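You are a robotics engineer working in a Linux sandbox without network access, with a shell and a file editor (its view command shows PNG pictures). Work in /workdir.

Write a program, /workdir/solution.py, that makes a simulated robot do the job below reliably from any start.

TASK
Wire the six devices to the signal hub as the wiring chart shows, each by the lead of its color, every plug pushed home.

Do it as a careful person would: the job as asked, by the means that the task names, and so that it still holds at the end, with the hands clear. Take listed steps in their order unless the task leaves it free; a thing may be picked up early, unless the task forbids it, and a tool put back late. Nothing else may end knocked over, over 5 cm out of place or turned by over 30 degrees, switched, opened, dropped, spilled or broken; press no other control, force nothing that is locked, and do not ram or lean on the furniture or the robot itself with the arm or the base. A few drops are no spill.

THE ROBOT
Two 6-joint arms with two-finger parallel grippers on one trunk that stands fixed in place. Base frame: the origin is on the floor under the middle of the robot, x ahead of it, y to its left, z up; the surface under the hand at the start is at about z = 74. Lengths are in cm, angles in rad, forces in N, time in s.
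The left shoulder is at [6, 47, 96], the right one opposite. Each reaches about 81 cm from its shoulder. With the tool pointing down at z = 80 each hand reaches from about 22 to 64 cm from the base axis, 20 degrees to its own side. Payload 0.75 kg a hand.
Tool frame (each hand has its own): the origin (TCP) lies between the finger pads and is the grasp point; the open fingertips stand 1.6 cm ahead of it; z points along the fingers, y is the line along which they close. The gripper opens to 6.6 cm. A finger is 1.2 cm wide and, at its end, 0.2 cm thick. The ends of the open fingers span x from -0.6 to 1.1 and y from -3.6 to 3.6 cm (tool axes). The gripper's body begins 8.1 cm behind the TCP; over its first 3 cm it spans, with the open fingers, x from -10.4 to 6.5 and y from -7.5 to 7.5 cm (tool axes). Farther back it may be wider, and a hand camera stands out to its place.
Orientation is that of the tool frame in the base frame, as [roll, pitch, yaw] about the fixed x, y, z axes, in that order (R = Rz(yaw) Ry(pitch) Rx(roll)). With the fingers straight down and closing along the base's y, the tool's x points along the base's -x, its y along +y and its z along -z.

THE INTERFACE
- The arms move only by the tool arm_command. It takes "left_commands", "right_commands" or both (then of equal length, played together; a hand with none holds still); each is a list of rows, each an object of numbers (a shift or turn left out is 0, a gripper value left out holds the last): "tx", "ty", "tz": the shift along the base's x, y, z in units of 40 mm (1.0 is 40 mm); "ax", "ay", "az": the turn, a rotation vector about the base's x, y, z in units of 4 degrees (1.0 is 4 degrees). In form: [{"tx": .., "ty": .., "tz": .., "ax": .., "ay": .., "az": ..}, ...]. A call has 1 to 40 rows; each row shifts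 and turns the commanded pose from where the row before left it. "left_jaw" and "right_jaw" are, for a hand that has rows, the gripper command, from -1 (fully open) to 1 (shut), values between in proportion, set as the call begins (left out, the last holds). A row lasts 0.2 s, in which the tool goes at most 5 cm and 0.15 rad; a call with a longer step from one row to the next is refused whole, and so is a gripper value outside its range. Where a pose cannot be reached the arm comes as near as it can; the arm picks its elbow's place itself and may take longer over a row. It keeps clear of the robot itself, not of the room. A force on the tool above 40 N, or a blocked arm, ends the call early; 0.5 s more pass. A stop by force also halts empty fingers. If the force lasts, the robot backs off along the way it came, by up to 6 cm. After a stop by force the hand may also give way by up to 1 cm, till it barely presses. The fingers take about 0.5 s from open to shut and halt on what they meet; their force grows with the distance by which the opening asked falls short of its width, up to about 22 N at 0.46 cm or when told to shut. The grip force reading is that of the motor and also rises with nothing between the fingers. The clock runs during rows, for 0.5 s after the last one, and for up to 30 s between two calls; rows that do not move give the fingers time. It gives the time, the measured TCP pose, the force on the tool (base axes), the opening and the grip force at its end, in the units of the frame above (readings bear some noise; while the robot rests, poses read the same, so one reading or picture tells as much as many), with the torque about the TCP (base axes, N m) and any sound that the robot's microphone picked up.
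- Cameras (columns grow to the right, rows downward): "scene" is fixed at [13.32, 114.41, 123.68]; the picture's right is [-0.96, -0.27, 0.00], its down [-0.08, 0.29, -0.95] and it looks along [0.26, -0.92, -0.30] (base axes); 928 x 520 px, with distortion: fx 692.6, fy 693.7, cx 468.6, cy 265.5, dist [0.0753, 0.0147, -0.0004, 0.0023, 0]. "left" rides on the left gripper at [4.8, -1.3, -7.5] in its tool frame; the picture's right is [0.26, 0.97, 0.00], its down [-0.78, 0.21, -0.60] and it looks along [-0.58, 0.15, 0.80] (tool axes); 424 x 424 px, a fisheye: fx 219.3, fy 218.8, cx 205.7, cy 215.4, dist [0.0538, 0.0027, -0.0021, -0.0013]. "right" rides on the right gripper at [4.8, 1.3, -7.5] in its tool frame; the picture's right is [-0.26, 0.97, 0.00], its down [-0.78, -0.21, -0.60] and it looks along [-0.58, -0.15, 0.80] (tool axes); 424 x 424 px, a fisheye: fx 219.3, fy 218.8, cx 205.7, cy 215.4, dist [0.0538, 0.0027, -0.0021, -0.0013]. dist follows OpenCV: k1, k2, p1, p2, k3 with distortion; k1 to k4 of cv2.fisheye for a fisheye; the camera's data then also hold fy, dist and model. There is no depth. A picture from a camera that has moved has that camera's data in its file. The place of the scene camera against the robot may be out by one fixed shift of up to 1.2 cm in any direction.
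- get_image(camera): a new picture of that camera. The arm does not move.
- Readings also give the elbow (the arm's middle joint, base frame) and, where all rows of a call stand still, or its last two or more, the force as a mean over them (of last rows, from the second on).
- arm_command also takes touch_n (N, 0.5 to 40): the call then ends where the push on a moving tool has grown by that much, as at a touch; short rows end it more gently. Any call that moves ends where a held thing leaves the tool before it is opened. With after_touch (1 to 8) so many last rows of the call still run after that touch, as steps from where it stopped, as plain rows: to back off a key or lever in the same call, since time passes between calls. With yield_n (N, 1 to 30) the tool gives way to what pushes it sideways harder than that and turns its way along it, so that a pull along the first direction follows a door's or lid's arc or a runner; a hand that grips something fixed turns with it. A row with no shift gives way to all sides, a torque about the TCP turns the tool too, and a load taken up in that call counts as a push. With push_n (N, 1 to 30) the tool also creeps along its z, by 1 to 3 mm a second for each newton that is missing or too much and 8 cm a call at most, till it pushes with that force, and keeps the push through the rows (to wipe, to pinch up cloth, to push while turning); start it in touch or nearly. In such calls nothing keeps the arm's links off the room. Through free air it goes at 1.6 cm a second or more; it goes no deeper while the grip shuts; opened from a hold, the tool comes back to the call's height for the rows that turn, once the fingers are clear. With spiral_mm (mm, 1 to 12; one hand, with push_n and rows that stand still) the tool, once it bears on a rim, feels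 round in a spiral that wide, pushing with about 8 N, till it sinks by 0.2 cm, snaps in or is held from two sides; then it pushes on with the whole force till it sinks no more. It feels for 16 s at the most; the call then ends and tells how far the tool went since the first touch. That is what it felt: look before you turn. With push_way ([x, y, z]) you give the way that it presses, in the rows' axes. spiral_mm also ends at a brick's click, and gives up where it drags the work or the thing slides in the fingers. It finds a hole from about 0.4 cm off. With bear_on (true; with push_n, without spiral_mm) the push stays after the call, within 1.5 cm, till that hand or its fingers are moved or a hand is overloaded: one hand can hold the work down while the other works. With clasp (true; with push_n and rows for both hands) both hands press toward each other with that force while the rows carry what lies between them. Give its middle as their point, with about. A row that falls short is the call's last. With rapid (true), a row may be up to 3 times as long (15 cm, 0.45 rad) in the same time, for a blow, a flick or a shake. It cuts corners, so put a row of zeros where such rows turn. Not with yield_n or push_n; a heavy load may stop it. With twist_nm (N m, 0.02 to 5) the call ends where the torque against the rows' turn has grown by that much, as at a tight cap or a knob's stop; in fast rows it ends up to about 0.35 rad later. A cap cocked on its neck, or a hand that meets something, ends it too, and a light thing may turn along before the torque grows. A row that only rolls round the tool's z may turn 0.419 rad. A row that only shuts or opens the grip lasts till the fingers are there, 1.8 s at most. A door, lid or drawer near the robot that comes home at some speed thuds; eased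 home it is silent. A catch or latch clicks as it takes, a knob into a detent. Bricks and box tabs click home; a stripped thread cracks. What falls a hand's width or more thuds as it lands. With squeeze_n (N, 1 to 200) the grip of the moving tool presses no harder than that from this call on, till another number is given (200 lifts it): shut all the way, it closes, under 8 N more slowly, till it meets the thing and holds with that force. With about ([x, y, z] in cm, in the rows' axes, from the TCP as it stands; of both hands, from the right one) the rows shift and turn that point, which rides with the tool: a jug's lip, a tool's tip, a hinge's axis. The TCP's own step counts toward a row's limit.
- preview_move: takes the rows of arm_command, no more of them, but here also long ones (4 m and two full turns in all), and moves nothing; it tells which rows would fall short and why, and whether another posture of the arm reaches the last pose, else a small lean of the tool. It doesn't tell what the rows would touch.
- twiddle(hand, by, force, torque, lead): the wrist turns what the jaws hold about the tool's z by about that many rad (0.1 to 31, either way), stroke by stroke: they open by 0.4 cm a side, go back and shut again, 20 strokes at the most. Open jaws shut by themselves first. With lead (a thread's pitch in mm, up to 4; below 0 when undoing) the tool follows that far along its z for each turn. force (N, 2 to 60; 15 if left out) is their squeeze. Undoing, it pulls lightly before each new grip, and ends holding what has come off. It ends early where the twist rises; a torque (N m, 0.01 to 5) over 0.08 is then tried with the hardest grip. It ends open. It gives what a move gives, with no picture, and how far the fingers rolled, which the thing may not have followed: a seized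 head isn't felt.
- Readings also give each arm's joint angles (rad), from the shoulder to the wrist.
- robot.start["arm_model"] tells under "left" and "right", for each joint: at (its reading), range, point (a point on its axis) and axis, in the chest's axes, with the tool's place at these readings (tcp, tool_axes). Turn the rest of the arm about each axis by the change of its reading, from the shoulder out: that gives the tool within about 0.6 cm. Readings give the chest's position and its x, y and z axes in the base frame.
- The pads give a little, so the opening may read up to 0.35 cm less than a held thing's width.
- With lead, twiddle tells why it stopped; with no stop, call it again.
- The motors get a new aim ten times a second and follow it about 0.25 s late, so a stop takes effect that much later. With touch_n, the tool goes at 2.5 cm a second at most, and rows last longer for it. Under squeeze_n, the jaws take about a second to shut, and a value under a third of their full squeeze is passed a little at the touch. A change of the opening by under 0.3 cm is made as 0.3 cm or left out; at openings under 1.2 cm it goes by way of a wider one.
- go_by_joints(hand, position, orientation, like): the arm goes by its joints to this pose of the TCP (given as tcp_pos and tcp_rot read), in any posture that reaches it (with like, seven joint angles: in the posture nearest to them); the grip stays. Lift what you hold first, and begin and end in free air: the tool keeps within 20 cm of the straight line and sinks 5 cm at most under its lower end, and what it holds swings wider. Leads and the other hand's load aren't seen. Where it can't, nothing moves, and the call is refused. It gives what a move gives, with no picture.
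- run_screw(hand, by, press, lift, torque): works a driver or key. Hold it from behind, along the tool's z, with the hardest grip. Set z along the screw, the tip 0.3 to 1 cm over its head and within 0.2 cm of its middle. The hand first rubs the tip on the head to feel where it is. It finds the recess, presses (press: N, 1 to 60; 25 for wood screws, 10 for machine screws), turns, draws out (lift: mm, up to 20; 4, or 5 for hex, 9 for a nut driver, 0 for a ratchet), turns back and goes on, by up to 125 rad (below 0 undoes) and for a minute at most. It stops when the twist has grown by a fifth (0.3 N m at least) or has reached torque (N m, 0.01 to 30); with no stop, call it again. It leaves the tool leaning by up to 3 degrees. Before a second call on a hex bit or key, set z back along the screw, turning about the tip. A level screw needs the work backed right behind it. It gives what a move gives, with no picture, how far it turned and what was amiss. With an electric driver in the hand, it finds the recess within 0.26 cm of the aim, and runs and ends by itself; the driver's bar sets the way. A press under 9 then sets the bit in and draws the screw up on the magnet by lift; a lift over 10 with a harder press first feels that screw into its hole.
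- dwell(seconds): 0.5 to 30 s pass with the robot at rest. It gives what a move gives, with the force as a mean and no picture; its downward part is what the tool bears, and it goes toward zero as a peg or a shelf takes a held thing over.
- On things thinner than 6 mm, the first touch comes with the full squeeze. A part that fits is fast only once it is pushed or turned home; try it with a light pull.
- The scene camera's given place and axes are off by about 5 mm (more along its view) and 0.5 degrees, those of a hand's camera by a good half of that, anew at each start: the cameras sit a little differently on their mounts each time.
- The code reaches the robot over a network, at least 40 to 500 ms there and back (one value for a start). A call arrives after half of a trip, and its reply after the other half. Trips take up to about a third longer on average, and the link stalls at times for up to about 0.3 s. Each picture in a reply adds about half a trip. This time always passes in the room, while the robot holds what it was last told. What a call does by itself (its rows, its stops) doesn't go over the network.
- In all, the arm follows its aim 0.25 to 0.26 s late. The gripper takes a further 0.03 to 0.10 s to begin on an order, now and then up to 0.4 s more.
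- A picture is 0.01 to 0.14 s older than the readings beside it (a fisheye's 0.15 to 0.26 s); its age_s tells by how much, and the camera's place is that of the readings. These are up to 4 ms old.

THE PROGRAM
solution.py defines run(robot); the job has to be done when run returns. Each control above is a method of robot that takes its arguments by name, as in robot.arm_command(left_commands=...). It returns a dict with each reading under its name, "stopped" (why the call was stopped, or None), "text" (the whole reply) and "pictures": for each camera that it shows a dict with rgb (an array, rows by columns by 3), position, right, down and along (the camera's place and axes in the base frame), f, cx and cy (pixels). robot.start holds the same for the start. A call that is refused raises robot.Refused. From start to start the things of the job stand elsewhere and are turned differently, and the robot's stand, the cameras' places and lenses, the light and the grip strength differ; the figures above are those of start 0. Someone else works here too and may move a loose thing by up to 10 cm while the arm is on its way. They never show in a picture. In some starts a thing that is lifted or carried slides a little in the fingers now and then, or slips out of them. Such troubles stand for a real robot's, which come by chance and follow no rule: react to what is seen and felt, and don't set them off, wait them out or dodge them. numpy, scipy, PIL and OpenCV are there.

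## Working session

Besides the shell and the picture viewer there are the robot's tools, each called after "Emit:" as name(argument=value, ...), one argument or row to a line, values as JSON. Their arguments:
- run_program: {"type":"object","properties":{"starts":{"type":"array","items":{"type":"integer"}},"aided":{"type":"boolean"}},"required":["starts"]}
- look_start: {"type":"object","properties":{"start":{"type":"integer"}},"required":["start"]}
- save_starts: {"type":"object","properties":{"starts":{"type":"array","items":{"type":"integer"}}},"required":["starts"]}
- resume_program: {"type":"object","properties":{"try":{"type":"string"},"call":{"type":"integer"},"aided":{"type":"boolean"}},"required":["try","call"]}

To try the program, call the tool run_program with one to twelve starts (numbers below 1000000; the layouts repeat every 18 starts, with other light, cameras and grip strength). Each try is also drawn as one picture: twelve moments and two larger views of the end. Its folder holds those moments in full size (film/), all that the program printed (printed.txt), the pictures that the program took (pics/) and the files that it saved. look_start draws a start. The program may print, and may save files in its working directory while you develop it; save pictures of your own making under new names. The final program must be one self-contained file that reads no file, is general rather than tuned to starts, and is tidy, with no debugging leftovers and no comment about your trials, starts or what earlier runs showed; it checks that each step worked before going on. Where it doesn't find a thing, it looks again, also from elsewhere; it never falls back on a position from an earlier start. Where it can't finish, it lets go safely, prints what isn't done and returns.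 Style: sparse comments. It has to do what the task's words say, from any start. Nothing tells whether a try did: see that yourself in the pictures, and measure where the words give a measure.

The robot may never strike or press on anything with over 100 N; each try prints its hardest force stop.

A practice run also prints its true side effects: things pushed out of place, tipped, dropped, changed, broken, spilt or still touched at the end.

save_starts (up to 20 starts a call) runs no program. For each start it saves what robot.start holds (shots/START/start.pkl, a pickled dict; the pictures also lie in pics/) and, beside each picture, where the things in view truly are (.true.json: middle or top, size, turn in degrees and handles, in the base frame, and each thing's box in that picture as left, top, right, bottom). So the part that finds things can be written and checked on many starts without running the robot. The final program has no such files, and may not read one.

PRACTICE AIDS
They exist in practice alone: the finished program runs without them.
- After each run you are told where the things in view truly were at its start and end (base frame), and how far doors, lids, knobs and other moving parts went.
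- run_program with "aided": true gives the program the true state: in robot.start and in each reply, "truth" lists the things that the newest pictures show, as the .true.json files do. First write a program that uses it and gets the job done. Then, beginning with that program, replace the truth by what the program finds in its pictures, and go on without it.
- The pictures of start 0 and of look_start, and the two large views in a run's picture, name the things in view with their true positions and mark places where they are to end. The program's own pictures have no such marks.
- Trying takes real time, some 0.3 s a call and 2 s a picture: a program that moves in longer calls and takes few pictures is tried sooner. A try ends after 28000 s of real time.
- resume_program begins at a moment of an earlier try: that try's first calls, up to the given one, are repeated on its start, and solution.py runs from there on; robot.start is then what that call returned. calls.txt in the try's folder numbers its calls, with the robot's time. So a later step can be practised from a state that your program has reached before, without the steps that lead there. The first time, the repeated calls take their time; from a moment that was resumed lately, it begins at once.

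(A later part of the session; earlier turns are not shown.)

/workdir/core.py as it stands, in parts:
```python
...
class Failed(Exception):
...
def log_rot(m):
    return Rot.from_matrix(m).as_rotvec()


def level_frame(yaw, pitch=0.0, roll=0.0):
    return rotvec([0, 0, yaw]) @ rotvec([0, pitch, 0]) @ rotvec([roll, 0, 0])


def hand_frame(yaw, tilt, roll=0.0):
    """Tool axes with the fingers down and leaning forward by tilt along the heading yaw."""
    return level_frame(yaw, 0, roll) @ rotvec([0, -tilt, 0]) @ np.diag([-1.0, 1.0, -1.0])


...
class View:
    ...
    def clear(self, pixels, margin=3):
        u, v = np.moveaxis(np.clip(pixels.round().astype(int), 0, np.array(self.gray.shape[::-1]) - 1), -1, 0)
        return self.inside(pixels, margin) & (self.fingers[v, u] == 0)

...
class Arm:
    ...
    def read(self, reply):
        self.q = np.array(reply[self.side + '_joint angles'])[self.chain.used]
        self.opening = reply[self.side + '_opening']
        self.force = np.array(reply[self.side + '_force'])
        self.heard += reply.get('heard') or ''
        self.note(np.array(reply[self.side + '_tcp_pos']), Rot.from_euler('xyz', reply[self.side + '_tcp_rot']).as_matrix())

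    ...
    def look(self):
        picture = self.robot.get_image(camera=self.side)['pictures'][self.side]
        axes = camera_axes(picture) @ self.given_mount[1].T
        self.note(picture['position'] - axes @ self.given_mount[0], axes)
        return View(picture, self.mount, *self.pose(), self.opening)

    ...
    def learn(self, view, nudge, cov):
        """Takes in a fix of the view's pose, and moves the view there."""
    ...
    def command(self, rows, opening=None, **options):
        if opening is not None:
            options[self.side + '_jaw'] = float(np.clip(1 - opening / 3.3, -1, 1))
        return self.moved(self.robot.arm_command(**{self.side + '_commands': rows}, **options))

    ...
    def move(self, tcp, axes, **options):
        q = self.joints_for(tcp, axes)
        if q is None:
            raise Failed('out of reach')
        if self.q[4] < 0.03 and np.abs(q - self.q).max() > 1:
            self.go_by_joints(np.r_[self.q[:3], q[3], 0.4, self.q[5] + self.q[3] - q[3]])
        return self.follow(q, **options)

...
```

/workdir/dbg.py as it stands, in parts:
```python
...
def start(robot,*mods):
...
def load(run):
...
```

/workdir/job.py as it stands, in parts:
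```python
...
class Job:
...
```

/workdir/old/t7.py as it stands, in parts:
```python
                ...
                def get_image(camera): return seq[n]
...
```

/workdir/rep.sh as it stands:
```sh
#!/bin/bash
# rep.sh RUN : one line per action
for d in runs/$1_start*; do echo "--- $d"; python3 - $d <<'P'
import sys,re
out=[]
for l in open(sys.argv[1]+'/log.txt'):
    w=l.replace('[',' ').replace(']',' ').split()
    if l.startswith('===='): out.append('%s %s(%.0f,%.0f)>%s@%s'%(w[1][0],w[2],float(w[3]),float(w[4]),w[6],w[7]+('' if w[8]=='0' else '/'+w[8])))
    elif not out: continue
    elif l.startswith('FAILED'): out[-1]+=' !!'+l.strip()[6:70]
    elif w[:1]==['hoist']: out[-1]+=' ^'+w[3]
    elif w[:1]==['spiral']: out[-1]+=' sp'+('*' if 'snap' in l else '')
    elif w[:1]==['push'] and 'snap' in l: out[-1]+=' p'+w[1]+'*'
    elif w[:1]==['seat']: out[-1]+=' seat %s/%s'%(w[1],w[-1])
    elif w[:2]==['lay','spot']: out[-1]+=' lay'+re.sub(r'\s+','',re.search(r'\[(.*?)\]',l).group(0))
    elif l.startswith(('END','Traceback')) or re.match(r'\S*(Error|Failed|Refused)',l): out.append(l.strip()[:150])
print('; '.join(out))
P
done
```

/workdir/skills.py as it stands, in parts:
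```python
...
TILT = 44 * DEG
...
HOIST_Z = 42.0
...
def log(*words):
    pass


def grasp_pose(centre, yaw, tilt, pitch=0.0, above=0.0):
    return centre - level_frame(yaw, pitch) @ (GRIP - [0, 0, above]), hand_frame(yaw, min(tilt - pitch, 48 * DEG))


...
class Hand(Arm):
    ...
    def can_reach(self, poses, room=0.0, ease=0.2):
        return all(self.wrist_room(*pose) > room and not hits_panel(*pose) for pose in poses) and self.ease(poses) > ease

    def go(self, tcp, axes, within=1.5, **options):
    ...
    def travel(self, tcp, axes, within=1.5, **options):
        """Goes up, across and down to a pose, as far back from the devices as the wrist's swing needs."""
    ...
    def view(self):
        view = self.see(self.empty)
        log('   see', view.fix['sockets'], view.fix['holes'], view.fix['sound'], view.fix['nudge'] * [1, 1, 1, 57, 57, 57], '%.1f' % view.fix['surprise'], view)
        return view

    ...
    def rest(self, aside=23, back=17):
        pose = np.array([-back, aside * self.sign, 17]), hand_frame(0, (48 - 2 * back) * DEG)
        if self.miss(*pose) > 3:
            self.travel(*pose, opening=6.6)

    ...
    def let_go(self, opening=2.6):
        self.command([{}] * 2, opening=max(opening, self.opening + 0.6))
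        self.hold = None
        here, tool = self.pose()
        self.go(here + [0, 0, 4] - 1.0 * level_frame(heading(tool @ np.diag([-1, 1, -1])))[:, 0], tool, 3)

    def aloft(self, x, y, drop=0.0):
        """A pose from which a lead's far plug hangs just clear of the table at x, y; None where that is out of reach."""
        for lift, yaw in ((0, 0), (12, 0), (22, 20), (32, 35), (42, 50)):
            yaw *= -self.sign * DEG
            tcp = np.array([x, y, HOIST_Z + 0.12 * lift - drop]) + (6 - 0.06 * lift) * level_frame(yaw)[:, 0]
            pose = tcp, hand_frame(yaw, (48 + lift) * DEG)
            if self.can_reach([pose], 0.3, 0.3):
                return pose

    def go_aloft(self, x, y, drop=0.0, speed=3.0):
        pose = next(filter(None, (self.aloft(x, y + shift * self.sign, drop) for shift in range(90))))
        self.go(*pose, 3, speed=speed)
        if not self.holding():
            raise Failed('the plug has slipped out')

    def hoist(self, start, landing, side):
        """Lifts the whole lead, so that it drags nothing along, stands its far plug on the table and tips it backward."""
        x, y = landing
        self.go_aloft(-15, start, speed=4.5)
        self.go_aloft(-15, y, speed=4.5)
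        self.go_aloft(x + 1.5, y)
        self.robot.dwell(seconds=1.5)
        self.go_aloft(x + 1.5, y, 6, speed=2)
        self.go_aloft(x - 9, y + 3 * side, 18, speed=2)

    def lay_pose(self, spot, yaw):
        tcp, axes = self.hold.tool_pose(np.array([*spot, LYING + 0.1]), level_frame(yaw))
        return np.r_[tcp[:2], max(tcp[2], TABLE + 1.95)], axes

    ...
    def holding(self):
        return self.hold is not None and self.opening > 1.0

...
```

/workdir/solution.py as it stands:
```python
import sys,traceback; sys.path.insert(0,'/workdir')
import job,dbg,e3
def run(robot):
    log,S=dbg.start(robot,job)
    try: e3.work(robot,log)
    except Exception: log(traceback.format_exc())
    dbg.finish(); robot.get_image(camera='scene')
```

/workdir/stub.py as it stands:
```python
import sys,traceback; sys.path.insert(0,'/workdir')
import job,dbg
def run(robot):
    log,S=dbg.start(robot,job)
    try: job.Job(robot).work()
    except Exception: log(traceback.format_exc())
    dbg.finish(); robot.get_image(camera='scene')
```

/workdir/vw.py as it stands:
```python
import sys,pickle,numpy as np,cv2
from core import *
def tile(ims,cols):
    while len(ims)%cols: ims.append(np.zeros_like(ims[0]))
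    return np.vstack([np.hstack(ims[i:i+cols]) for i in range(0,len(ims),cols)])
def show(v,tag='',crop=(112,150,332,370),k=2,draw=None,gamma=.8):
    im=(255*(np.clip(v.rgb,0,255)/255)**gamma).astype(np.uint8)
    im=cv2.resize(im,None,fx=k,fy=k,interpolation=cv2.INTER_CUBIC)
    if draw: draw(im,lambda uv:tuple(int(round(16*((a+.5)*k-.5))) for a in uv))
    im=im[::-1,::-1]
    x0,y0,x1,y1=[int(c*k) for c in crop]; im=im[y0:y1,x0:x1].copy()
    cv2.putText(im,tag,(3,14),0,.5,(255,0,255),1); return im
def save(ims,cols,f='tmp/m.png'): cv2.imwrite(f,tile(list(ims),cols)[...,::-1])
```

```bash
cd /workdir && grep -vE "   see" runs/017_start0/log.txt | cut -c1-170 | tail -62
```

```text
   go left [-13.  10.  11.] miss 0.69 [-1.04  0.82  1.79] [-0. -2.  4.]  
panel [ 0.2   0.34  0.4  -7.19 -0.27 -0.64] [-2.53  1.99 -0.26  0.   -0.   -0.04] #0
   go left [-17.  23.  17.] miss 0.43 [-0.07  1.1   0.94] [-1. -1. -4.]  
   go right [-13. -10.  11.] miss 0.94 [-1.06  0.72  1.72] [-1.  1.  3.]  
panel [-0.02 -0.11 -0.01  3.07  0.76 -1.62] [ 1.3   2.69 -0.07 -0.    0.   -0.03] #1
   go right [-17. -23.  17.] miss 0.47 [-0.23  0.99  0.8 ] [ 4.  5. -1.]  
SURVEY 2 blu(-4,38,-17|0.9) blu(-6,30,-16|1.0) red(-6,22,-25|1.0) red(-10,14,-26|1.0) whi(-6,3,-6|1.0) yel(-14,-1,2|1.0) whi(-7,-5,-1|1.0) yel(-12,-9,10|1.0) bla(-10,-16,
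   go right [ -8.24 -23.13   3.6 ] miss 0.17 [-1.93  0.42  2.41] [-5. -2.  4.]  
   spot [ -7.66 -23.07  -3.74] 20 0 0 1.00 1.00 4
   go right [ -8.21 -23.09   0.06] miss 0.16 [-2.13  0.48  2.64] [-4. -3.  5.]  
   spot [ -7.61 -23.08  -3.74] 21 0 0 1.00 0.98 4
   go right [ -8.16 -23.11  -2.44] miss 0.16 [-2.26  0.52  2.77] [-4. -2.  5.]  
   shut 1.43 [ 0.1   0.06 -0.11] 0.7 0.7
   go right [ -8.06 -23.05   5.  ] miss 0.30 [-1.86  0.42  2.33] [ 4.  3. -6.]  
   hold 0.90 3 [ 0.53  0.01 -1.11] [-0.   -0.18 -0.35] 0
   go left [-17.  48.  17.] miss 0.80 [0.11 0.98 0.14] [ 5. -2.  1.]  
   go right [ -9. -20.  42.] miss 1.00 [-0.66  1.2   0.85] [-5. -4. -6.]  
   go right [ -4. -20.  42.] miss 0.15 [-0.59  1.18  0.74] [-7. -5. -6.]  
-20 47.66398953435824
T hang [ -3.9 -20.   41.9] [(array([-11.6, -19.5,   0.8]), 176.0, 1)]
   go right [-4.72 -6.   43.44] miss 0.48 [-0.92  1.26  1.01] [ -5. -10.  -7.]  
-6 59.94918697960473
T hang [-4.6 -5.8 43. ] [(array([-10.4,  -6.8,   1. ]), 176.0, 3)]
   go right [-5.6   1.6  44.64] miss 1.75 [-0.91  0.88  0.92] [ 6. 10.  4.]  
0 68.74879370153862
T hang [-5.3  2.  43.1] [(array([-10.2,   0.2,   0.5]), 196.0, 2)]
   go right [-6.66  7.34 45.84] miss 0.43 [-0.92  0.54  0.89] [-4. -8. -3.]  
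5 80.20345130669601
T hang [-6.6  7.3 46.2] [(array([-10.2,   5.2,   3. ]), 212.0, 2)]
   go right [-6.66 11.34 45.84] miss 0.31 [-0.88  0.64  0.82] [ -7. -14.  -7.]  
10 79.8072915573317
T hang [-6.5 11.3 45.6] [(array([-10.2,   9.2,   2.4]), 212.0, 2)]
   go right [-6.66 11.34 45.84] miss 0.15 [-0.87  0.64  0.81] [-0. -2. -5.]  
13 80.12957524433342
T hang [-6.6 11.4 45.9] [(array([-10.2,   9.6,   2.8]), 212.0, 2)]
   go right [-11.66  13.77  45.84] miss 0.13 [-0.99  0.72  0.92] [ -2. -10.  -4.]  
   go right [-11.66  13.34  45.84] miss 0.11 [-1.    0.72  0.93] [ 6. 16.  6.]  
   go right [-6.16 11.34 45.84] miss 0.20 [-0.87  0.63  0.8 ] [ -6. -12.  -6.]  
   go right [-6.16 13.34 39.84] miss 0.34 [-1.11  0.55  1.08] [2. 1. 4.]  
   go right [-14.   8.  24.] miss 0.81 [-0.88  1.35  1.36] [ -3. -14.  -3.]  
T down [-14.4   7.7  24.5] [(array([-11.9,   8.9,  -3.5]), 95.0, 81)]
   go right [-6.  2.  5.] miss 0.70 [-0.98  0.82  1.64] [1. 2. 3.]  
   go right [-5.   2.   1.3] miss 0.68 [-1.01  0.79  1.67] [-6. -8.  3.]  
T socket [-5.2  1.6  0.9] [(array([-11.5,   8.8,  -3.8]), 8.0, 90)]
   go right [-10.6    3.15  44.64] miss 1.12 [-0.98  0.97  0.98] [-0. -1. -4.]  
   go right [ -9. -46.  42.] miss 2.23 [ 0.12  1.01 -0.15] [-2.  2. -2.]  
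   go right [ -3.5 -46.   42. ] miss 1.00 [ 0.07  0.97 -0.12] [-6. -0. -6.]  
   go right [ -3.5 -46.   36. ] miss 0.24 [ 0.07  0.75 -0.15] [ 6. -2.  4.]  
   go right [-14. -49.  24.] miss 0.56 [ 0.5   0.52 -0.72] [6. 0. 2.]  
T down [-14.3 -48.8  24.3] [(array([-12.5, -46.1,  -3.5]), 105.0, 82)]
   go right [ -6. -37.   5.] miss 0.31 [-2.61  0.29  2.75] [-6.  0.  2.]  
   go right [ -5.  -37.    1.3] miss 0.11 [-2.77  0.39  2.93] [-5.  0.  4.]  
T socket [ -5.1 -36.9   1.3] [(array([-11. , -45.6,  -3.8]), -55.0, 90)]
   go right [ -9.   -36.94  42.  ] miss 0.52 [-0.29  1.    0.33] [-1.  1. -5.]  
   go right [ -9. -18.  42.] miss 0.50 [-0.68  1.24  0.88] [-4. -7. -6.]  
   go right [ -4.5 -18.   42. ] miss 0.13 [-0.62  1.21  0.79] [-6. -5. -6.]  
   go right [ -4.5 -18.   36. ] miss 0.27 [-0.68  1.04  0.93] [6. 6. 3.]  
   go right [-15. -21.  24.] miss 0.65 [-0.97  0.86  1.47] [ 4.  4. -0.]  
T down [-15.2 -21.3  24.4] [(array([-13.7, -19.1,  -3.5]), 99.0, 81)]
   go right [ -6. -27.   5.] miss 0.35 [-1.96  0.37  2.36] [-5. -2.  3.]  
   go right [ -5.  -27.    1.3] miss 0.06 [-2.14  0.41  2.55] [-4. -1.  4.]  
T socket [ -5.  -27.    1.3] [(array([-13.1, -18.7,  -3.8]), 29.0, 90)]
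```

```bash
cd /workdir && python3 - <<'P'
s=open('skills.py').read()
a=s.index("    def aloft"); b=s.index("    def lay_pose")
s=s[:a]+'''    def aloft(self, x, y, drop=0.0):
        """A pose from which a lead's far plug hangs just clear of the table at x, y; None where that is out of reach."""
        for lift, yaw in ((0, 0), (12, 0), (22, 20), (32, 35), (32, 45)):
            yaw *= -self.sign * DEG
            tcp = np.array([x, y, HOIST_Z + 0.07 * lift - drop]) + (6 - 0.06 * lift) * level_frame(yaw)[:, 0]
            pose = tcp, hand_frame(yaw, (48 + lift) * DEG)
            if self.can_reach([pose], 0.3, 0.3):
                return pose

    def hoist(self, start, landing, side):
        """Lifts the whole lead, so that it drags nothing along, stands its far plug on the table and tips it backward."""
        def nearest(x, y, drop=0.0):
            if not self.holding():
                raise Failed('the plug has slipped out')
            return next(filter(None, (self.aloft(x, y + shift * self.sign, drop) for shift in range(90))))

        x, y = landing
        self.travel(*nearest(-15, start), 3)
        self.go(*nearest(-15, y), 3, speed=4)
        self.go(*nearest(x + 1.5, y), 3)
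        self.robot.dwell(seconds=1.5)
        self.go(*nearest(x + 1.5, y, 6), 3, speed=2)
        self.go(*nearest(x - 9, y + 3 * side, 18), 3, speed=2)

'''+s[b:]
open('skills.py','w').write(s)
P
cp stub.py solution.py; python3 -c "import job"; rm -f runs/016_start0/views.pkl
```

```text
(no output)
```

Emit:
run_program(
  starts=[3,6,8,10],
)

```text
start 3: the program ran to its end; ended at 939 s after 608 calls; force stops 1, the hardest at 40 N; side effects: none; picture: runs/018_start3/film.png
truly, at the start (base frame, cm): yellow lead middle [34.5, -16.7, 74.4]; yellow plug middle [47.0, -14.3, 74.7], turned -95.0 degrees; yellow plug middle [45.9, -22.3, 74.7], turned -98.0 degrees; black lead middle [31.7, -14.0, 74.3]; black plug middle [43.8, -10.4, 74.7], turned -92.0 degrees; black plug middle [43.7, -18.4, 74.7], turned -93.0 degrees; red lead middle [32.6, 19.0, 74.5]; red plug middle [45.4, 19.8, 74.8], turned -103.0 degrees; red plug middle [43.2, 12.1, 74.7], turned -107.0 degrees; white lead middle [33.2, -2.1, 74.3]; white plug middle [44.9, 2.8, 74.7], turned -86.0 degrees; white plug middle [45.5, -5.2, 74.7], turned -86.0 degrees; blue lead middle [35.1, 25.4, 74.3]; blue plug middle [44.8, 33.3, 74.7], turned -71.0 degrees; blue plug middle [48.0, 25.9, 74.7], turned -71.0 degrees; green lead middle [39.3, -45.5, 74.3]
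truly, at the end (base frame, cm): yellow lead middle [39.9, 16.5, 76.2]; yellow plug middle [50.2, 28.5, 78.5], turned -89.0 degrees; yellow plug middle [50.4, 4.5, 78.5], turned -90.0 degrees; black lead middle [41.9, 11.9, 78.6]; black plug middle [50.3, 20.5, 78.4], turned -90.0 degrees; black plug middle [50.1, -2.3, 78.5], turned -90.0 degrees; red lead middle [38.7, 6.8, 76.0]; red plug middle [50.3, 12.5, 78.4], turned -90.0 degrees; red plug middle [50.4, 1.1, 78.5], turned -89.0 degrees; white lead middle [39.0, -13.1, 75.8]; white plug middle [50.4, -5.7, 78.5], turned -90.0 degrees; white plug middle [50.4, -20.5, 78.5], turned -90.0 degrees; blue lead middle [39.0, -20.0, 76.1]; blue plug middle [50.4, -12.5, 78.5], turned -90.0 degrees; blue plug middle [50.3, -28.4, 78.5], turned -92.0 degrees; green lead middle [40.7, -22.8, 76.3]

start 6: the program ran to its end; ended at 703 s after 469 calls; force stops 0; side effects: none; picture: runs/018_start6/film.png
truly, at the start (base frame, cm): yellow lead middle [31.6, -2.1, 74.3]; yellow plug middle [43.6, 1.9, 74.7], turned -90.0 degrees; yellow plug middle [43.6, -6.1, 74.7], turned -90.0 degrees; black lead middle [34.1, -14.4, 74.3]; black plug middle [46.6, -11.8, 74.7], turned -97.0 degrees; black plug middle [45.6, -19.8, 74.7], turned -97.0 degrees; red lead middle [29.4, 21.6, 74.3]; red plug middle [41.6, 18.1, 74.7], turned -125.0 degrees; red plug middle [37.0, 11.5, 74.7], turned -125.0 degrees; white lead middle [30.8, 2.8, 74.4]; white plug middle [43.2, 5.6, 74.7], turned -97.0 degrees; white plug middle [42.3, -2.4, 74.7], turned -97.0 degrees; blue lead middle [36.6, 19.8, 74.4]; blue plug middle [47.1, 26.3, 74.7], turned -80.0 degrees; blue plug middle [48.4, 18.4, 74.7],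 turned -80.0 degrees; green lead middle [32.9, -31.6, 74.3]
truly, at the end (base frame, cm): yellow lead middle [40.0, 16.4, 76.5]; yellow plug middle [50.3, 28.5, 78.5], turned -90.0 degrees; yellow plug middle [50.3, 4.5, 78.6], turned -91.0 degrees; black lead middle [39.7, 8.8, 76.3]; black plug middle [50.3, 20.4, 78.4], turned -89.0 degrees; black plug middle [50.4, -2.3, 78.5], turned -90.0 degrees; red lead middle [38.7, 7.1, 76.0]; red plug middle [50.4, 12.4, 78.5], turned -89.0 degrees; red plug middle [50.4, 1.1, 78.5], turned -92.0 degrees; white lead middle [38.9, -12.9, 75.9]; white plug middle [50.4, -5.7, 78.5], turned -90.0 degrees; white plug middle [50.2, -20.5, 78.4], turned -89.0 degrees; blue lead middle [39.4, -21.3, 76.2]; blue plug middle [50.3, -12.5, 78.5], turned -91.0 degrees; blue plug middle [50.2, -28.5, 78.5], turned -90.0 degrees; green lead middle [40.8, -22.7, 76.1]

start 8: the program ran to its end; ended at 1133 s after 573 calls; force stops 0; side effects: none; picture: runs/018_start8/film.png
truly, at the start (base frame, cm): yellow lead middle [32.5, -17.4, 74.4]; yellow plug middle [46.4, -14.6, 74.8], turned -95.0 degrees; yellow plug middle [42.4, -22.4, 74.7], turned -89.0 degrees; black lead middle [31.5, -23.1, 74.3]; black plug middle [43.5, -18.9, 74.7], turned -91.0 degrees; black plug middle [43.6, -26.9, 74.7], turned -89.0 degrees; red lead middle [32.2, 14.1, 74.3]; red plug middle [43.8, 19.2, 74.7], turned -85.0 degrees; red plug middle [44.5, 11.3, 74.7], turned -85.0 degrees; white lead middle [35.3, -13.6, 74.5]; white plug middle [39.1, -3.6, 74.7], turned -56.0 degrees; white plug middle [49.3, -8.0, 74.7], turned -56.0 degrees; blue lead middle [32.5, 34.0, 74.3]; blue plug middle [44.7, 30.6,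 74.7], turned -124.0 degrees; blue plug middle [40.3, 24.0, 74.7], turned -124.0 degrees; green lead middle [31.7, -42.4, 74.3]
truly, at the end (base frame, cm): yellow lead middle [39.9, 16.4, 76.5]; yellow plug middle [50.3, 28.5, 78.5], turned -89.0 degrees; yellow plug middle [50.4, 4.5, 78.5], turned -89.0 degrees; black lead middle [39.7, 8.8, 76.2]; black plug middle [50.3, 20.5, 78.5], turned -89.0 degrees; black plug middle [50.4, -2.3, 78.4], turned -90.0 degrees; red lead middle [38.8, 7.2, 75.8]; red plug middle [50.3, 12.5, 78.4], turned -89.0 degrees; red plug middle [50.4, 1.1, 78.5], turned -90.0 degrees; white lead middle [38.9, -13.0, 76.3]; white plug middle [50.4, -5.7, 78.5], turned -77.0 degrees; white plug middle [50.3, -20.5, 78.5], turned -91.0 degrees; blue lead middle [39.0, -20.4, 75.9]; blue plug middle [50.3, -12.5, 78.5], turned -89.0 degrees; blue plug middle [50.3, -28.5, 78.4], turned -90.0 degrees; green lead middle [40.6, -22.8, 76.5]

start 10: the program ran to its end; ended at 764 s after 490 calls; force stops 0; side effects: none; picture: runs/018_start10/film.png
truly, at the start (base frame, cm): yellow lead middle [27.8, -3.3, 74.3]; yellow plug middle [39.4, 1.7, 74.7], turned -85.0 degrees; yellow plug middle [40.1, -6.3, 74.7], turned -85.0 degrees; black lead middle [32.5, -14.8, 74.3]; black plug middle [44.4, -10.3, 74.7], turned -87.0 degrees; black plug middle [44.7, -18.3, 74.7], turned -88.0 degrees; red lead middle [30.8, 17.6, 74.3]; red plug middle [43.3, 19.5, 74.7], turned -99.0 degrees; red plug middle [42.0, 11.6, 74.7], turned -99.0 degrees; white lead middle [36.8, -5.2, 74.4]; white plug middle [47.6, 1.3, 74.7], turned -77.0 degrees; white plug middle [49.5, -6.4, 74.7], turned -77.0 degrees; blue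 lead middle [32.9, 34.3, 74.3]; blue plug middle [45.5, 35.2, 74.7], turned -104.0 degrees; blue plug middle [43.6, 27.4, 74.7], turned -104.0 degrees; green lead middle [33.6, -41.7, 74.3]
truly, at the end (base frame, cm): yellow lead middle [40.0, 16.6, 76.3]; yellow plug middle [50.4, 28.5, 78.5], turned -89.0 degrees; yellow plug middle [50.4, 4.5, 78.5], turned -90.0 degrees; black lead middle [39.7, 8.7, 76.3]; black plug middle [50.3, 20.4, 78.4], turned -88.0 degrees; black plug middle [50.3, -2.4, 78.5], turned -88.0 degrees; red lead middle [38.7, 6.7, 76.0]; red plug middle [50.3, 12.5, 78.5], turned -89.0 degrees; red plug middle [50.4, 1.1, 78.5], turned -90.0 degrees; white lead middle [38.9, -13.5, 76.1]; white plug middle [50.4, -5.7, 78.5], turned -90.0 degrees; white plug middle [50.2, -20.5, 78.5], turned -90.0 degrees; blue lead middle [39.1, -20.2, 75.9]; blue plug middle [50.4, -12.5, 78.5], turned -90.0 degrees; blue plug middle [50.4, -28.5, 78.5], turned -90.0 degrees; green lead middle [40.5, -22.7, 76.7]
```

```bash
cd /workdir; ./rep.sh 018; rm -f tmp/m.png; python3 top.py "018_start3:-1;018_start6:-1;018_start8:-1;018_start10:-1"; grep -B3 -A2 -iE "force|blocked" runs/018_start3/log.txt | cut -c1-220 | head -20
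```

```text
--- runs/018_start10
r yellow(-12,-2)>park@44 ^-11,-40 lay[-11.-48.5]; r white(-3,-3)>park@44 ^-11,-34 lay[-11.-43.5]; l red(-10,16)>4@44 sp* seat -1.6/0.98; l red(-8,23)>2@44 sp* seat -1.58/1.00; r black(-7,-14)>5@44 ^-12,11 sp* seat -1.68/0.26; l black(-13,10)>1@44 sp* seat -1.64/0.96; l blue(-9,31)>10@44/18 lay[-11.,-3.] ^-10,11; r blue(-11,10)>8@44 ^-12,-22 p14* seat -1.69/0.98; r blue(-13,-22)>10@44 p14* seat -1.52/1.00; r white(-11,-35)>6@34/-18 ^-12,-16 sp* seat -1.68/0.90; r white(-13,-15)>9@44 sp* seat -1.69/0.94; r yellow(-12,-39)>0@34/18 lay[-11.,10.] ^-16,1; l yellow(-11,10)>0@44 ^-16,24 p8* seat -1.49/1.00; l yellow(-16,23)>3@34/18 sp* seat -1.6/1.00; r green(-8,-30)>7@34/-18 ^-12,-28 sp* seat -1.62/0.96; r green(-13,-28)>11@44 p14* seat -1.52/1.00; END set()
--- runs/018_start3
r white(-7,7)>park@44 ^-11,-48 lay[-11.-39.5]; l red(-7,24)>2@44 ^-12,2 sp* seat -1.61/1.00; l red(-12,4)>4@44 sp* seat -1.63/0.98; r black(-8,-14)>5@44 ^-12,11 sp* seat -1.52/0.46; l black(-12,10)>1@44 sp* seat -1.54/1.00; l yellow(-6,-7)>park@44/-18 ^-11,4 lay[-11.12.5]; r white(-11,-40)>6@34/-18 ^-12,-16 sp* seat -1.67/0.96; r white(-12,-15)>9@44 sp* seat -1.62/0.96; r green(-4,-32)>7@41 ^-12,-20 sp* seat -1.57/1.00; r green(-12,-21)>11@44 sp sp* seat -1.59/1.00; l blue(-4,30)>park@44 ^-11,48 lay[-11.39.5]; l yellow(-11,3)>3@44 sp sp !! the plug has slid in the fingers lay[-8.,8.]; l blue(-11,39)>10@44 lay[-14.,1.] ^-16,24; r blue(-17,22)>8@44/18 ^-10,-20 sp* seat -1.69/1.00; r blue(-11,-21)>10@44 sp* seat -1.55/1.00; l yellow(-9,14)>0@44 sp* seat -1.66/1.00; l yellow(-8,8)>3@44 !! the plug has slid in the fingers lay[-11.,26.]; l yellow(-7,22)>3@44 sp sp* seat -1.66/0.98; END set()
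--- runs/018_start6
r black(-6,-16)>park@44 ^-11,-36 lay[-11.-44.5]; r green(-8,-22)>7@44 sp* seat -1.63/1.00; r green(-6,-30)>11@44 p14* seat -1.53/0.96; l yellow(-8,6)>park@44 ^-11,34 lay[-11.42.5]; r white(-9,10)>6@44 ^-10,-18 sp p14* seat -1.69/0.89; r white(-12,-16)>9@44 sp* seat -1.82/0.96; l blue(-4,22)>10@44 lay[-11.,3.] ^-16,10; r blue(-11,3)>10@44 ^-14,-6 sp* seat -1.64/1.00; r blue(-15,-8)>8@44/-9 sp* seat -1.68/0.98; l red(-15,16)>4@44 sp* seat -1.64/0.98; l red(-10,22)>2@44 sp* seat -1.5/1.00; r black(-10,-45)>5@41 ^-12,11 sp sp* seat -1.31/0.44; l black(-13,10)>1@44 sp p8* seat -1.65/0.98; l yellow(-13,34)>3@44/18 ^-14,26 sp* seat -1.6/0.98; l yellow(-15,27)>0@44 sp* seat -1.57/1.00; END set()
--- runs/018_start8
l red(-7,15)>4@44 sp* seat -1.64/1.00; l red(-8,23)>2@44 sp* seat -1.55/1.00; r yellow(-10,-18)>park@44 ^-11,-40 lay[-11.-48.5]; r black(-9,-23)>park@44 ^-11,-26 lay[-11.-34.5]; r white(-11,-2)>6@41 ^-12,-16 sp sp* seat -1.7/0.91; r white(-11,-13)>9@44 sp* seat -1.54/0.96; r black(-11,-35)>5@34 ^-10,11 sp* seat -1.62/0.36; l black(-10,10)>1@44 !! the socket is out of reach with this grip lay[-11.,22.]; l black(-11,22)>1@44 sp* seat -1.62/1.00; l blue(-12,28)>10@34/18 lay[-16.,1.] ^-10,11; r blue(-11,9)>8@44 ^-12,-22 sp* seat -1.73/0.98; r blue(-13,-22)>10@44 sp sp sp !! the plug did not go in lay[-11.,-25.]; r blue(-11,-26)>10@44 sp sp* seat -1.61/1.00; r yellow(-10,-49)>3@34 lay[-11.,10.] ^-14,26; l yellow(-14,14)>0@44 p8* seat -1.56/1.00; l yellow(-11,10)>3@44 sp* seat -1.6/0.98; r green(-10,-30)>7@34/-18 ^-16,-26 sp* seat -1.67/1.00; r green(-16,-26)>11@44 sp* seat -1.56/1.00; END set()
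   push 8 [ 0.75 -0.37 -0.18] [-22.   5.  13.]  
   push 14 [ 0.77 -0.4  -0.19] [-33.  16.  12.]  
   spiral [ 0.77 -0.36 -0.28] [-11.  -2.   7.] 661.4  
   push 8 [ 0.73 -0.32 -0.26] [-2.  2.  2.] stopped in row 2 (left hand): the force on the tool passed i 
   go left [-5.8   8.14  1.15] miss 0.30 [-0.9   0.86  1.63] [  6. -10.  -5.]  
   see [0] 26 True [ 0.04  0.02  0.   -0.06 -0.06 -0.04] 0.6 #118
```

View /workdir/tmp/m.png

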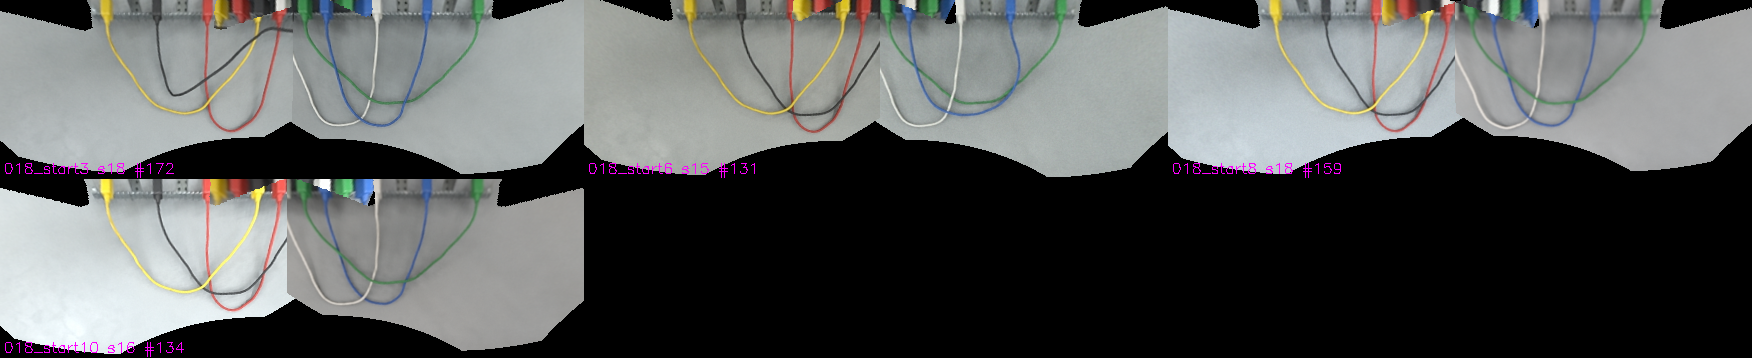

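```bash
cd /workdir && awk '/====.*yellow.*3 44/{n++} n>=1' runs/018_start3/log.txt | grep -vE "   go " | sed -E 's/see.*#/#/' | cut -c1-150 | head -40; rm -f tmp/m.png; python3 top.py "018_start3:5,6,11..17,18"
```

```text
==== left yellow [-11.2    3.33  -3.74] 3 44 0
   #112
   spot [-11.2    3.3   -3.66] -10 0 -1 1.00 0.99 4
   #113
   spot [-11.18   3.3   -3.67] -10 0 1 1.00 0.97 4
   shut 1.39 [-0.21 -0.05 -0.05] 0.7 0.7
   #114
   hold 0.83 35 [ 0.97  0.   -1.45] [-0.   -5.23 -1.95] 0
   #115
   hold 0.83 3 [ 0.93  0.   -1.37] [ 0.08 -1.47 -2.41] 0
   tip [-3.27  0.21  0.16]
   #116
   hold 0.82 3 [ 0.92 -0.02 -1.38] [ 0.09 -1.51 -3.27] 0
   tip [-1.44 -0.06 -0.26]
   #117
   hold 0.86 3 [ 0.92 -0.02 -1.37] [ 0.1  -1.55 -4.11] 0
   tip [-0.69 -0.18 -0.14]
   tip [-0.67 -0.17 -0.05]
   tip [-0.63 -0.11 -0.01]
   push 0 [-0.18 -0.25 -0.02] [-7.  9.  3.]  
   push 2 [ 0.22 -0.33 -0.04] [-11.  10.   3.]  
   spiral [ 0.71 -0.34 -0.11] [-12.  -2.   8.] 641.5  
   push 8 [ 0.75 -0.37 -0.18] [-22.   5.  13.]  
   push 14 [ 0.77 -0.4  -0.19] [-33.  16.  12.]  
   spiral [ 0.77 -0.36 -0.28] [-11.  -2.   7.] 661.4  
   push 8 [ 0.73 -0.32 -0.26] [-2.  2.  2.] stopped in row 2 (left hand): the force on the tool passed i 
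   #118
   hold 0.59 35 [ 0.92 -0.02 -1.37] [ 0.1  -1.55 -4.11] 0
FAILED the plug has slid in the fingers
   lay spot (-3.58, array([-8.,  8.]), -0.5759586531581288)
   #119
   #120
   #121
SURVEY 2 blu(-14,47,18|1.0) blu(-11,39,14|1.0) yel(-10,14,-3|1.0) yel(-8,8,-7|1.0)
   options yellow:4.4 blue:1.3
==== left blue [-11.01  39.41  -3.8 ] 10 44 0
   #122
   spot [-10.85  39.28  -3.66] 14 0 -1 0.96 0.96 4
   #123
   spot [-10.82  39.29  -3.66] 14 0 0 0.96 0.92 4
```

View /workdir/tmp/m.png

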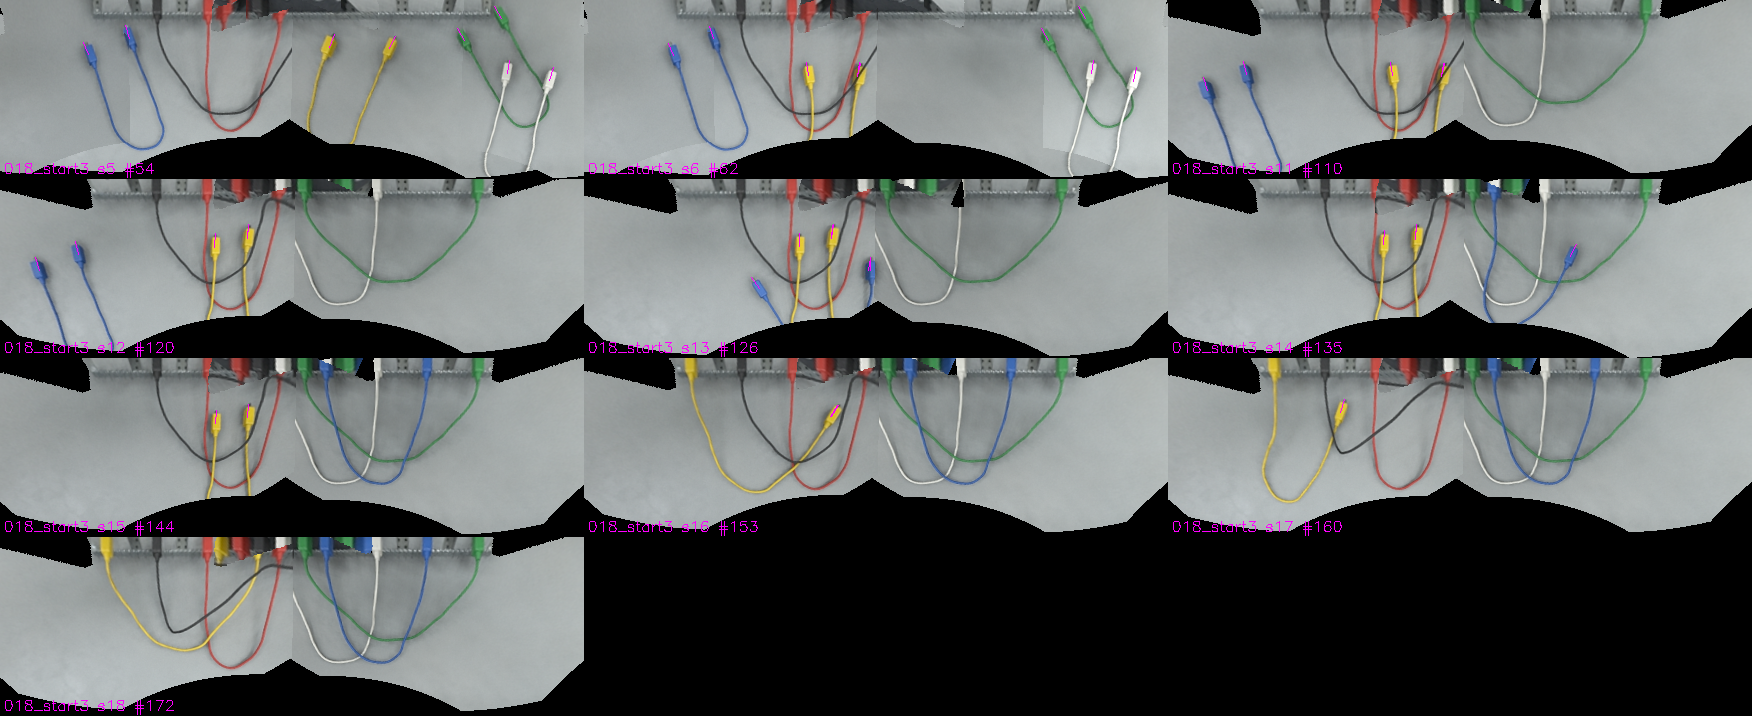

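```bash
cd /workdir && tail -3 runs/018_start3/calls.txt | cut -c1-200; cat > e4.py <<'P'
from job import *
import job,pickle
def resume(robot,n):
    robot.start=pickle.load(open(f'/workdir/shots/{n}/start.pkl','rb')); J=Job(robot)
    r=robot.dwell(seconds=0.5)
    for h in J.hands: h.read(r)
    return J
def work(robot,log):
    J=resume(robot,3); L,R=J.hands
    J.empty.clear()
    for h,st in ((L,STATE[0]),(R,STATE[1])):
        h.state[:6]=np.array(st[0])*DEG; h.state[6:12]=st[1]; h.cov[:12,:12]*=0.03
        h.view()
    def truth(tag):
        r=robot.get_image(camera='scene'); T=r['truth']; T=T['things'] if isinstance(T,dict) else T
        log('T',tag,[(t['name'][:3],t['centre'][0]) for t in sorted(T,key=lambda t:-t['centre'][1]) if 'plug' in t['name']])
    def views():
      for h in J.hands:
        for y,z,tilt in ((27,6,20),(13,6,20),(2,6,20),(2,10,5),(25,10,5)):
            h.travel([-9 if tilt>10 else -10,y*h.sign,z],hand_frame(0,tilt*DEG)); h.view()
        h.rest(36)
    truth('first'); R.rest(36); views()
    for h,s,c,forces in ((L,5,'black',(8,14)),(R,9,'white',(-4,-8,-12,8,14))):
        for f in forces:
            centre=SOCKETS[s]-[BODY[0],0,0]
            h.travel(*grasp_pose(centre,0,TILT,0,3),opening=2.5); h.view(); h.go(*grasp_pose(centre,0,TILT),0.3,speed=1)
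            h.command([{}]*3,opening=0); h.heard=''; p=h.pose()
            h.move(*p,force=np.array([f,0,0.])); log('push',f,h.opening,h.pose()[0]-p[0],h.force,h.heard); truth('pushing')
            h.move(*h.pose(),force=np.zeros(3)); h.let_go(2.4); truth('free')
        h.rest(36)
import re
STATE=[[list(map(float,x.split())) for x in re.findall(r'\[(.*?)\]',l)] for l in open('/workdir/runs/018_start3/log.txt') if l.startswith('panel')]
P
sed 's/import job,dbg/import job,dbg,e4/; s/job.Job(robot).work()/e4.work(robot,log)/' stub.py > solution.py; python3 -c "import e4; print(e4.STATE)"
```

```text
606 938.7 s get_image
607 938.8 s get_image
608 939.1 s get_image
[[[-0.03, -0.0, -0.11, -1.38, -1.29, 2.08], [-1.11, 3.59, -0.1, -0.0, -0.0, -0.01]], [[-0.11, -0.11, 0.02, 2.84, 1.95, -2.09], [1.22, 3.09, 0.13, -0.0, 0.0, -0.02]]]
```

Emit:
resume_program(
  try="018_start3",
  call=607,
  aided=true,
)

```text
start 3: the program ran to its end; ended at 949 s after 12 calls; force stops 1, the hardest at 40 N; side effects: none; picture: runs/019_start3/film.png
truly, at the start (base frame, cm): yellow lead middle [34.5, -16.7, 74.4]; yellow plug middle [47.0, -14.3, 74.7], turned -95.0 degrees; yellow plug middle [45.9, -22.3, 74.7], turned -98.0 degrees; black lead middle [31.7, -14.0, 74.3]; black plug middle [43.8, -10.4, 74.7], turned -92.0 degrees; black plug middle [43.7, -18.4, 74.7], turned -93.0 degrees; red lead middle [32.6, 19.0, 74.5]; red plug middle [45.4, 19.8, 74.8], turned -103.0 degrees; red plug middle [43.2, 12.1, 74.7], turned -107.0 degrees; white lead middle [33.2, -2.1, 74.3]; white plug middle [44.9, 2.8, 74.7], turned -86.0 degrees; white plug middle [45.5, -5.2, 74.7], turned -86.0 degrees; blue lead middle [35.1, 25.4, 74.3]; blue plug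 middle [44.8, 33.3, 74.7], turned -71.0 degrees; blue plug middle [48.0, 25.9, 74.7], turned -71.0 degrees; green lead middle [39.3, -45.5, 74.3]
truly, at the end (base frame, cm): yellow lead middle [39.9, 16.5, 76.2]; yellow plug middle [50.2, 28.5, 78.5], turned -89.0 degrees; yellow plug middle [50.4, 4.5, 78.5], turned -90.0 degrees; black lead middle [41.9, 11.9, 78.6]; black plug middle [50.3, 20.5, 78.4], turned -90.0 degrees; black plug middle [50.1, -2.3, 78.5], turned -90.0 degrees; red lead middle [38.7, 6.8, 76.0]; red plug middle [50.3, 12.5, 78.4], turned -90.0 degrees; red plug middle [50.4, 1.1, 78.5], turned -89.0 degrees; white lead middle [39.0, -13.1, 75.8]; white plug middle [50.4, -5.7, 78.5], turned -90.0 degrees; white plug middle [50.4, -20.5, 78.5], turned -90.0 degrees; blue lead middle [39.0, -20.0, 76.1]; blue plug middle [50.4, -12.5, 78.5], turned -90.0 degrees; blue plug middle [50.3, -28.4, 78.5], turned -92.0 degrees; green lead middle [40.7, -22.8, 76.3]
```

```bash
cd /workdir && cut -c1-200 runs/019_start3/log.txt
```

```text
   see [] 0 False [0. 0. 0. 0. 0. 0.] 0.0 #0
   see [] 0 False [0. 0. 0. 0. 0. 0.] 0.0 #1
T first [('yel', 50.2), ('bla', 50.3), ('red', 50.3), ('yel', 50.4), ('red', 50.4), ('bla', 50.1), ('whi', 50.4), ('blu', 50.4), ('whi', 50.4), ('blu', 50.3)]
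   go right [-17. -36.  17.] miss 0.36 [-0.13  0.91  0.36] [6. 4. 1.]  
   go left [-9. 27.  6.] miss 0.53 [-0.32  0.66  0.87] [ 2. -1.  3.]  
   see [] 0 False [0. 0. 0. 0. 0. 0.] 0.0 #2
   go left [-9. 13.  6.] miss 0.55 [-0.33  0.93  1.05] [-6.  9.  0.]  
   see [] 0 False [0. 0. 0. 0. 0. 0.] 0.0 #3
   go left [-9.  2.  6.] miss 0.68 [-0.28  1.26  1.06] [-2.  2.  2.]  
   see [] 0 False [0. 0. 0. 0. 0. 0.] 0.0 #4
Traceback (most recent call last):
  File "solution.py", line 5, in run
    try: e4.work(robot,log)
         ~~~~~~~^^^^^^^^^^^
  File "/workdir/e4.py", line 22, in work
    truth('first'); R.rest(36); views()
                                ~~~~~^^
  File "/workdir/e4.py", line 20, in views
    h.travel([-9 if tilt>10 else -10,y*h.sign,z],hand_frame(0,tilt*DEG)); h.view()
    ~~~~~~~~^^^^^^^^^^^^^^^^^^^^^^^^^^^^^^^^^^^^^^^^^^^^^^^^^^^^^^^^^^^^
  File "/workdir/skills.py", line 120, in travel
    self.go(tcp, axes, within, speed=4, **options)
    ~~~~~~~^^^^^^^^^^^^^^^^^^^^^^^^^^^^^^^^^^^^^^^
  File "/workdir/skills.py", line 93, in go
    reply = self.move(tcp, axes, **options)
  File "/workdir/core.py", line 484, in move
    raise Failed('out of reach')
core.Failed: out of reach
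```

```bash
cd /workdir && tail -4 runs/018_start3/log.txt | cut -c1-150; python3 - <<'P'
s=open('e4.py').read()
s=s.replace("""h.cov[:12,:12]*=0.03
        h.view()""","""h.cov[:12,:12]*=0.004
        import dbg; o=dbg.load('018_start3')[-2 if h is L else -1]; v=h.look()
        h.learn(v,np.r_[o.tcp-v.tcp,log_rot(o.axes@v.axes.T)],np.diag([.03]*3+[.002]*3)**2)
        h.view()""").replace("((27,6,20),(13,6,20),(2,6,20),(2,10,5),(25,10,5))","((27,6,20),(13,6,20),(3,6,20),(10,10,5),(25,10,5))")
open('e4.py','w').write(s)
P
```

```text
   see [] 0 False [0. 0. 0. 0. 0. 0.] 0.0 #173
SURVEY 2 
   options 
END set()
```

Emit:
resume_program(
  try="018_start3",
  call=607,
  aided=true,
)

```text
start 3: the program ran to its end; ended at 1056 s after 111 calls; force stops 0; side effects: none; picture: runs/020_start3/film.png
truly, at the start (base frame, cm): yellow lead middle [34.5, -16.7, 74.4]; yellow plug middle [47.0, -14.3, 74.7], turned -95.0 degrees; yellow plug middle [45.9, -22.3, 74.7], turned -98.0 degrees; black lead middle [31.7, -14.0, 74.3]; black plug middle [43.8, -10.4, 74.7], turned -92.0 degrees; black plug middle [43.7, -18.4, 74.7], turned -93.0 degrees; red lead middle [32.6, 19.0, 74.5]; red plug middle [45.4, 19.8, 74.8], turned -103.0 degrees; red plug middle [43.2, 12.1, 74.7], turned -107.0 degrees; white lead middle [33.2, -2.1, 74.3]; white plug middle [44.9, 2.8, 74.7], turned -86.0 degrees; white plug middle [45.5, -5.2, 74.7], turned -86.0 degrees; blue lead middle [35.1, 25.4, 74.3]; blue plug middle [44.8, 33.3, 74.7], turned -71.0 degrees; blue plug middle [48.0, 25.9, 74.7], turned -71.0 degrees; green lead middle [39.3, -45.5, 74.3]
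truly, at the end (base frame, cm): yellow lead middle [39.9, 16.5, 76.2]; yellow plug middle [50.2, 28.5, 78.5], turned -89.0 degrees; yellow plug middle [50.4, 4.5, 78.5], turned -90.0 degrees; black lead middle [42.1, 12.2, 78.7]; black plug middle [50.3, 20.5, 78.4], turned -90.0 degrees; black plug middle [50.2, -2.2, 78.6], turned -93.0 degrees; red lead middle [38.7, 6.9, 76.0]; red plug middle [50.3, 12.5, 78.4], turned -90.0 degrees; red plug middle [50.4, 1.1, 78.5], turned -91.0 degrees; white lead middle [39.0, -13.1, 75.8]; white plug middle [50.4, -5.7, 78.5], turned -90.0 degrees; white plug middle [50.4, -20.5, 78.5], turned -91.0 degrees; blue lead middle [39.0, -20.0, 76.1]; blue plug middle [50.4, -12.5, 78.5], turned -90.0 degrees; blue plug middle [50.3, -28.4, 78.5], turned -92.0 degrees; green lead middle [40.7, -22.8, 76.3]
```

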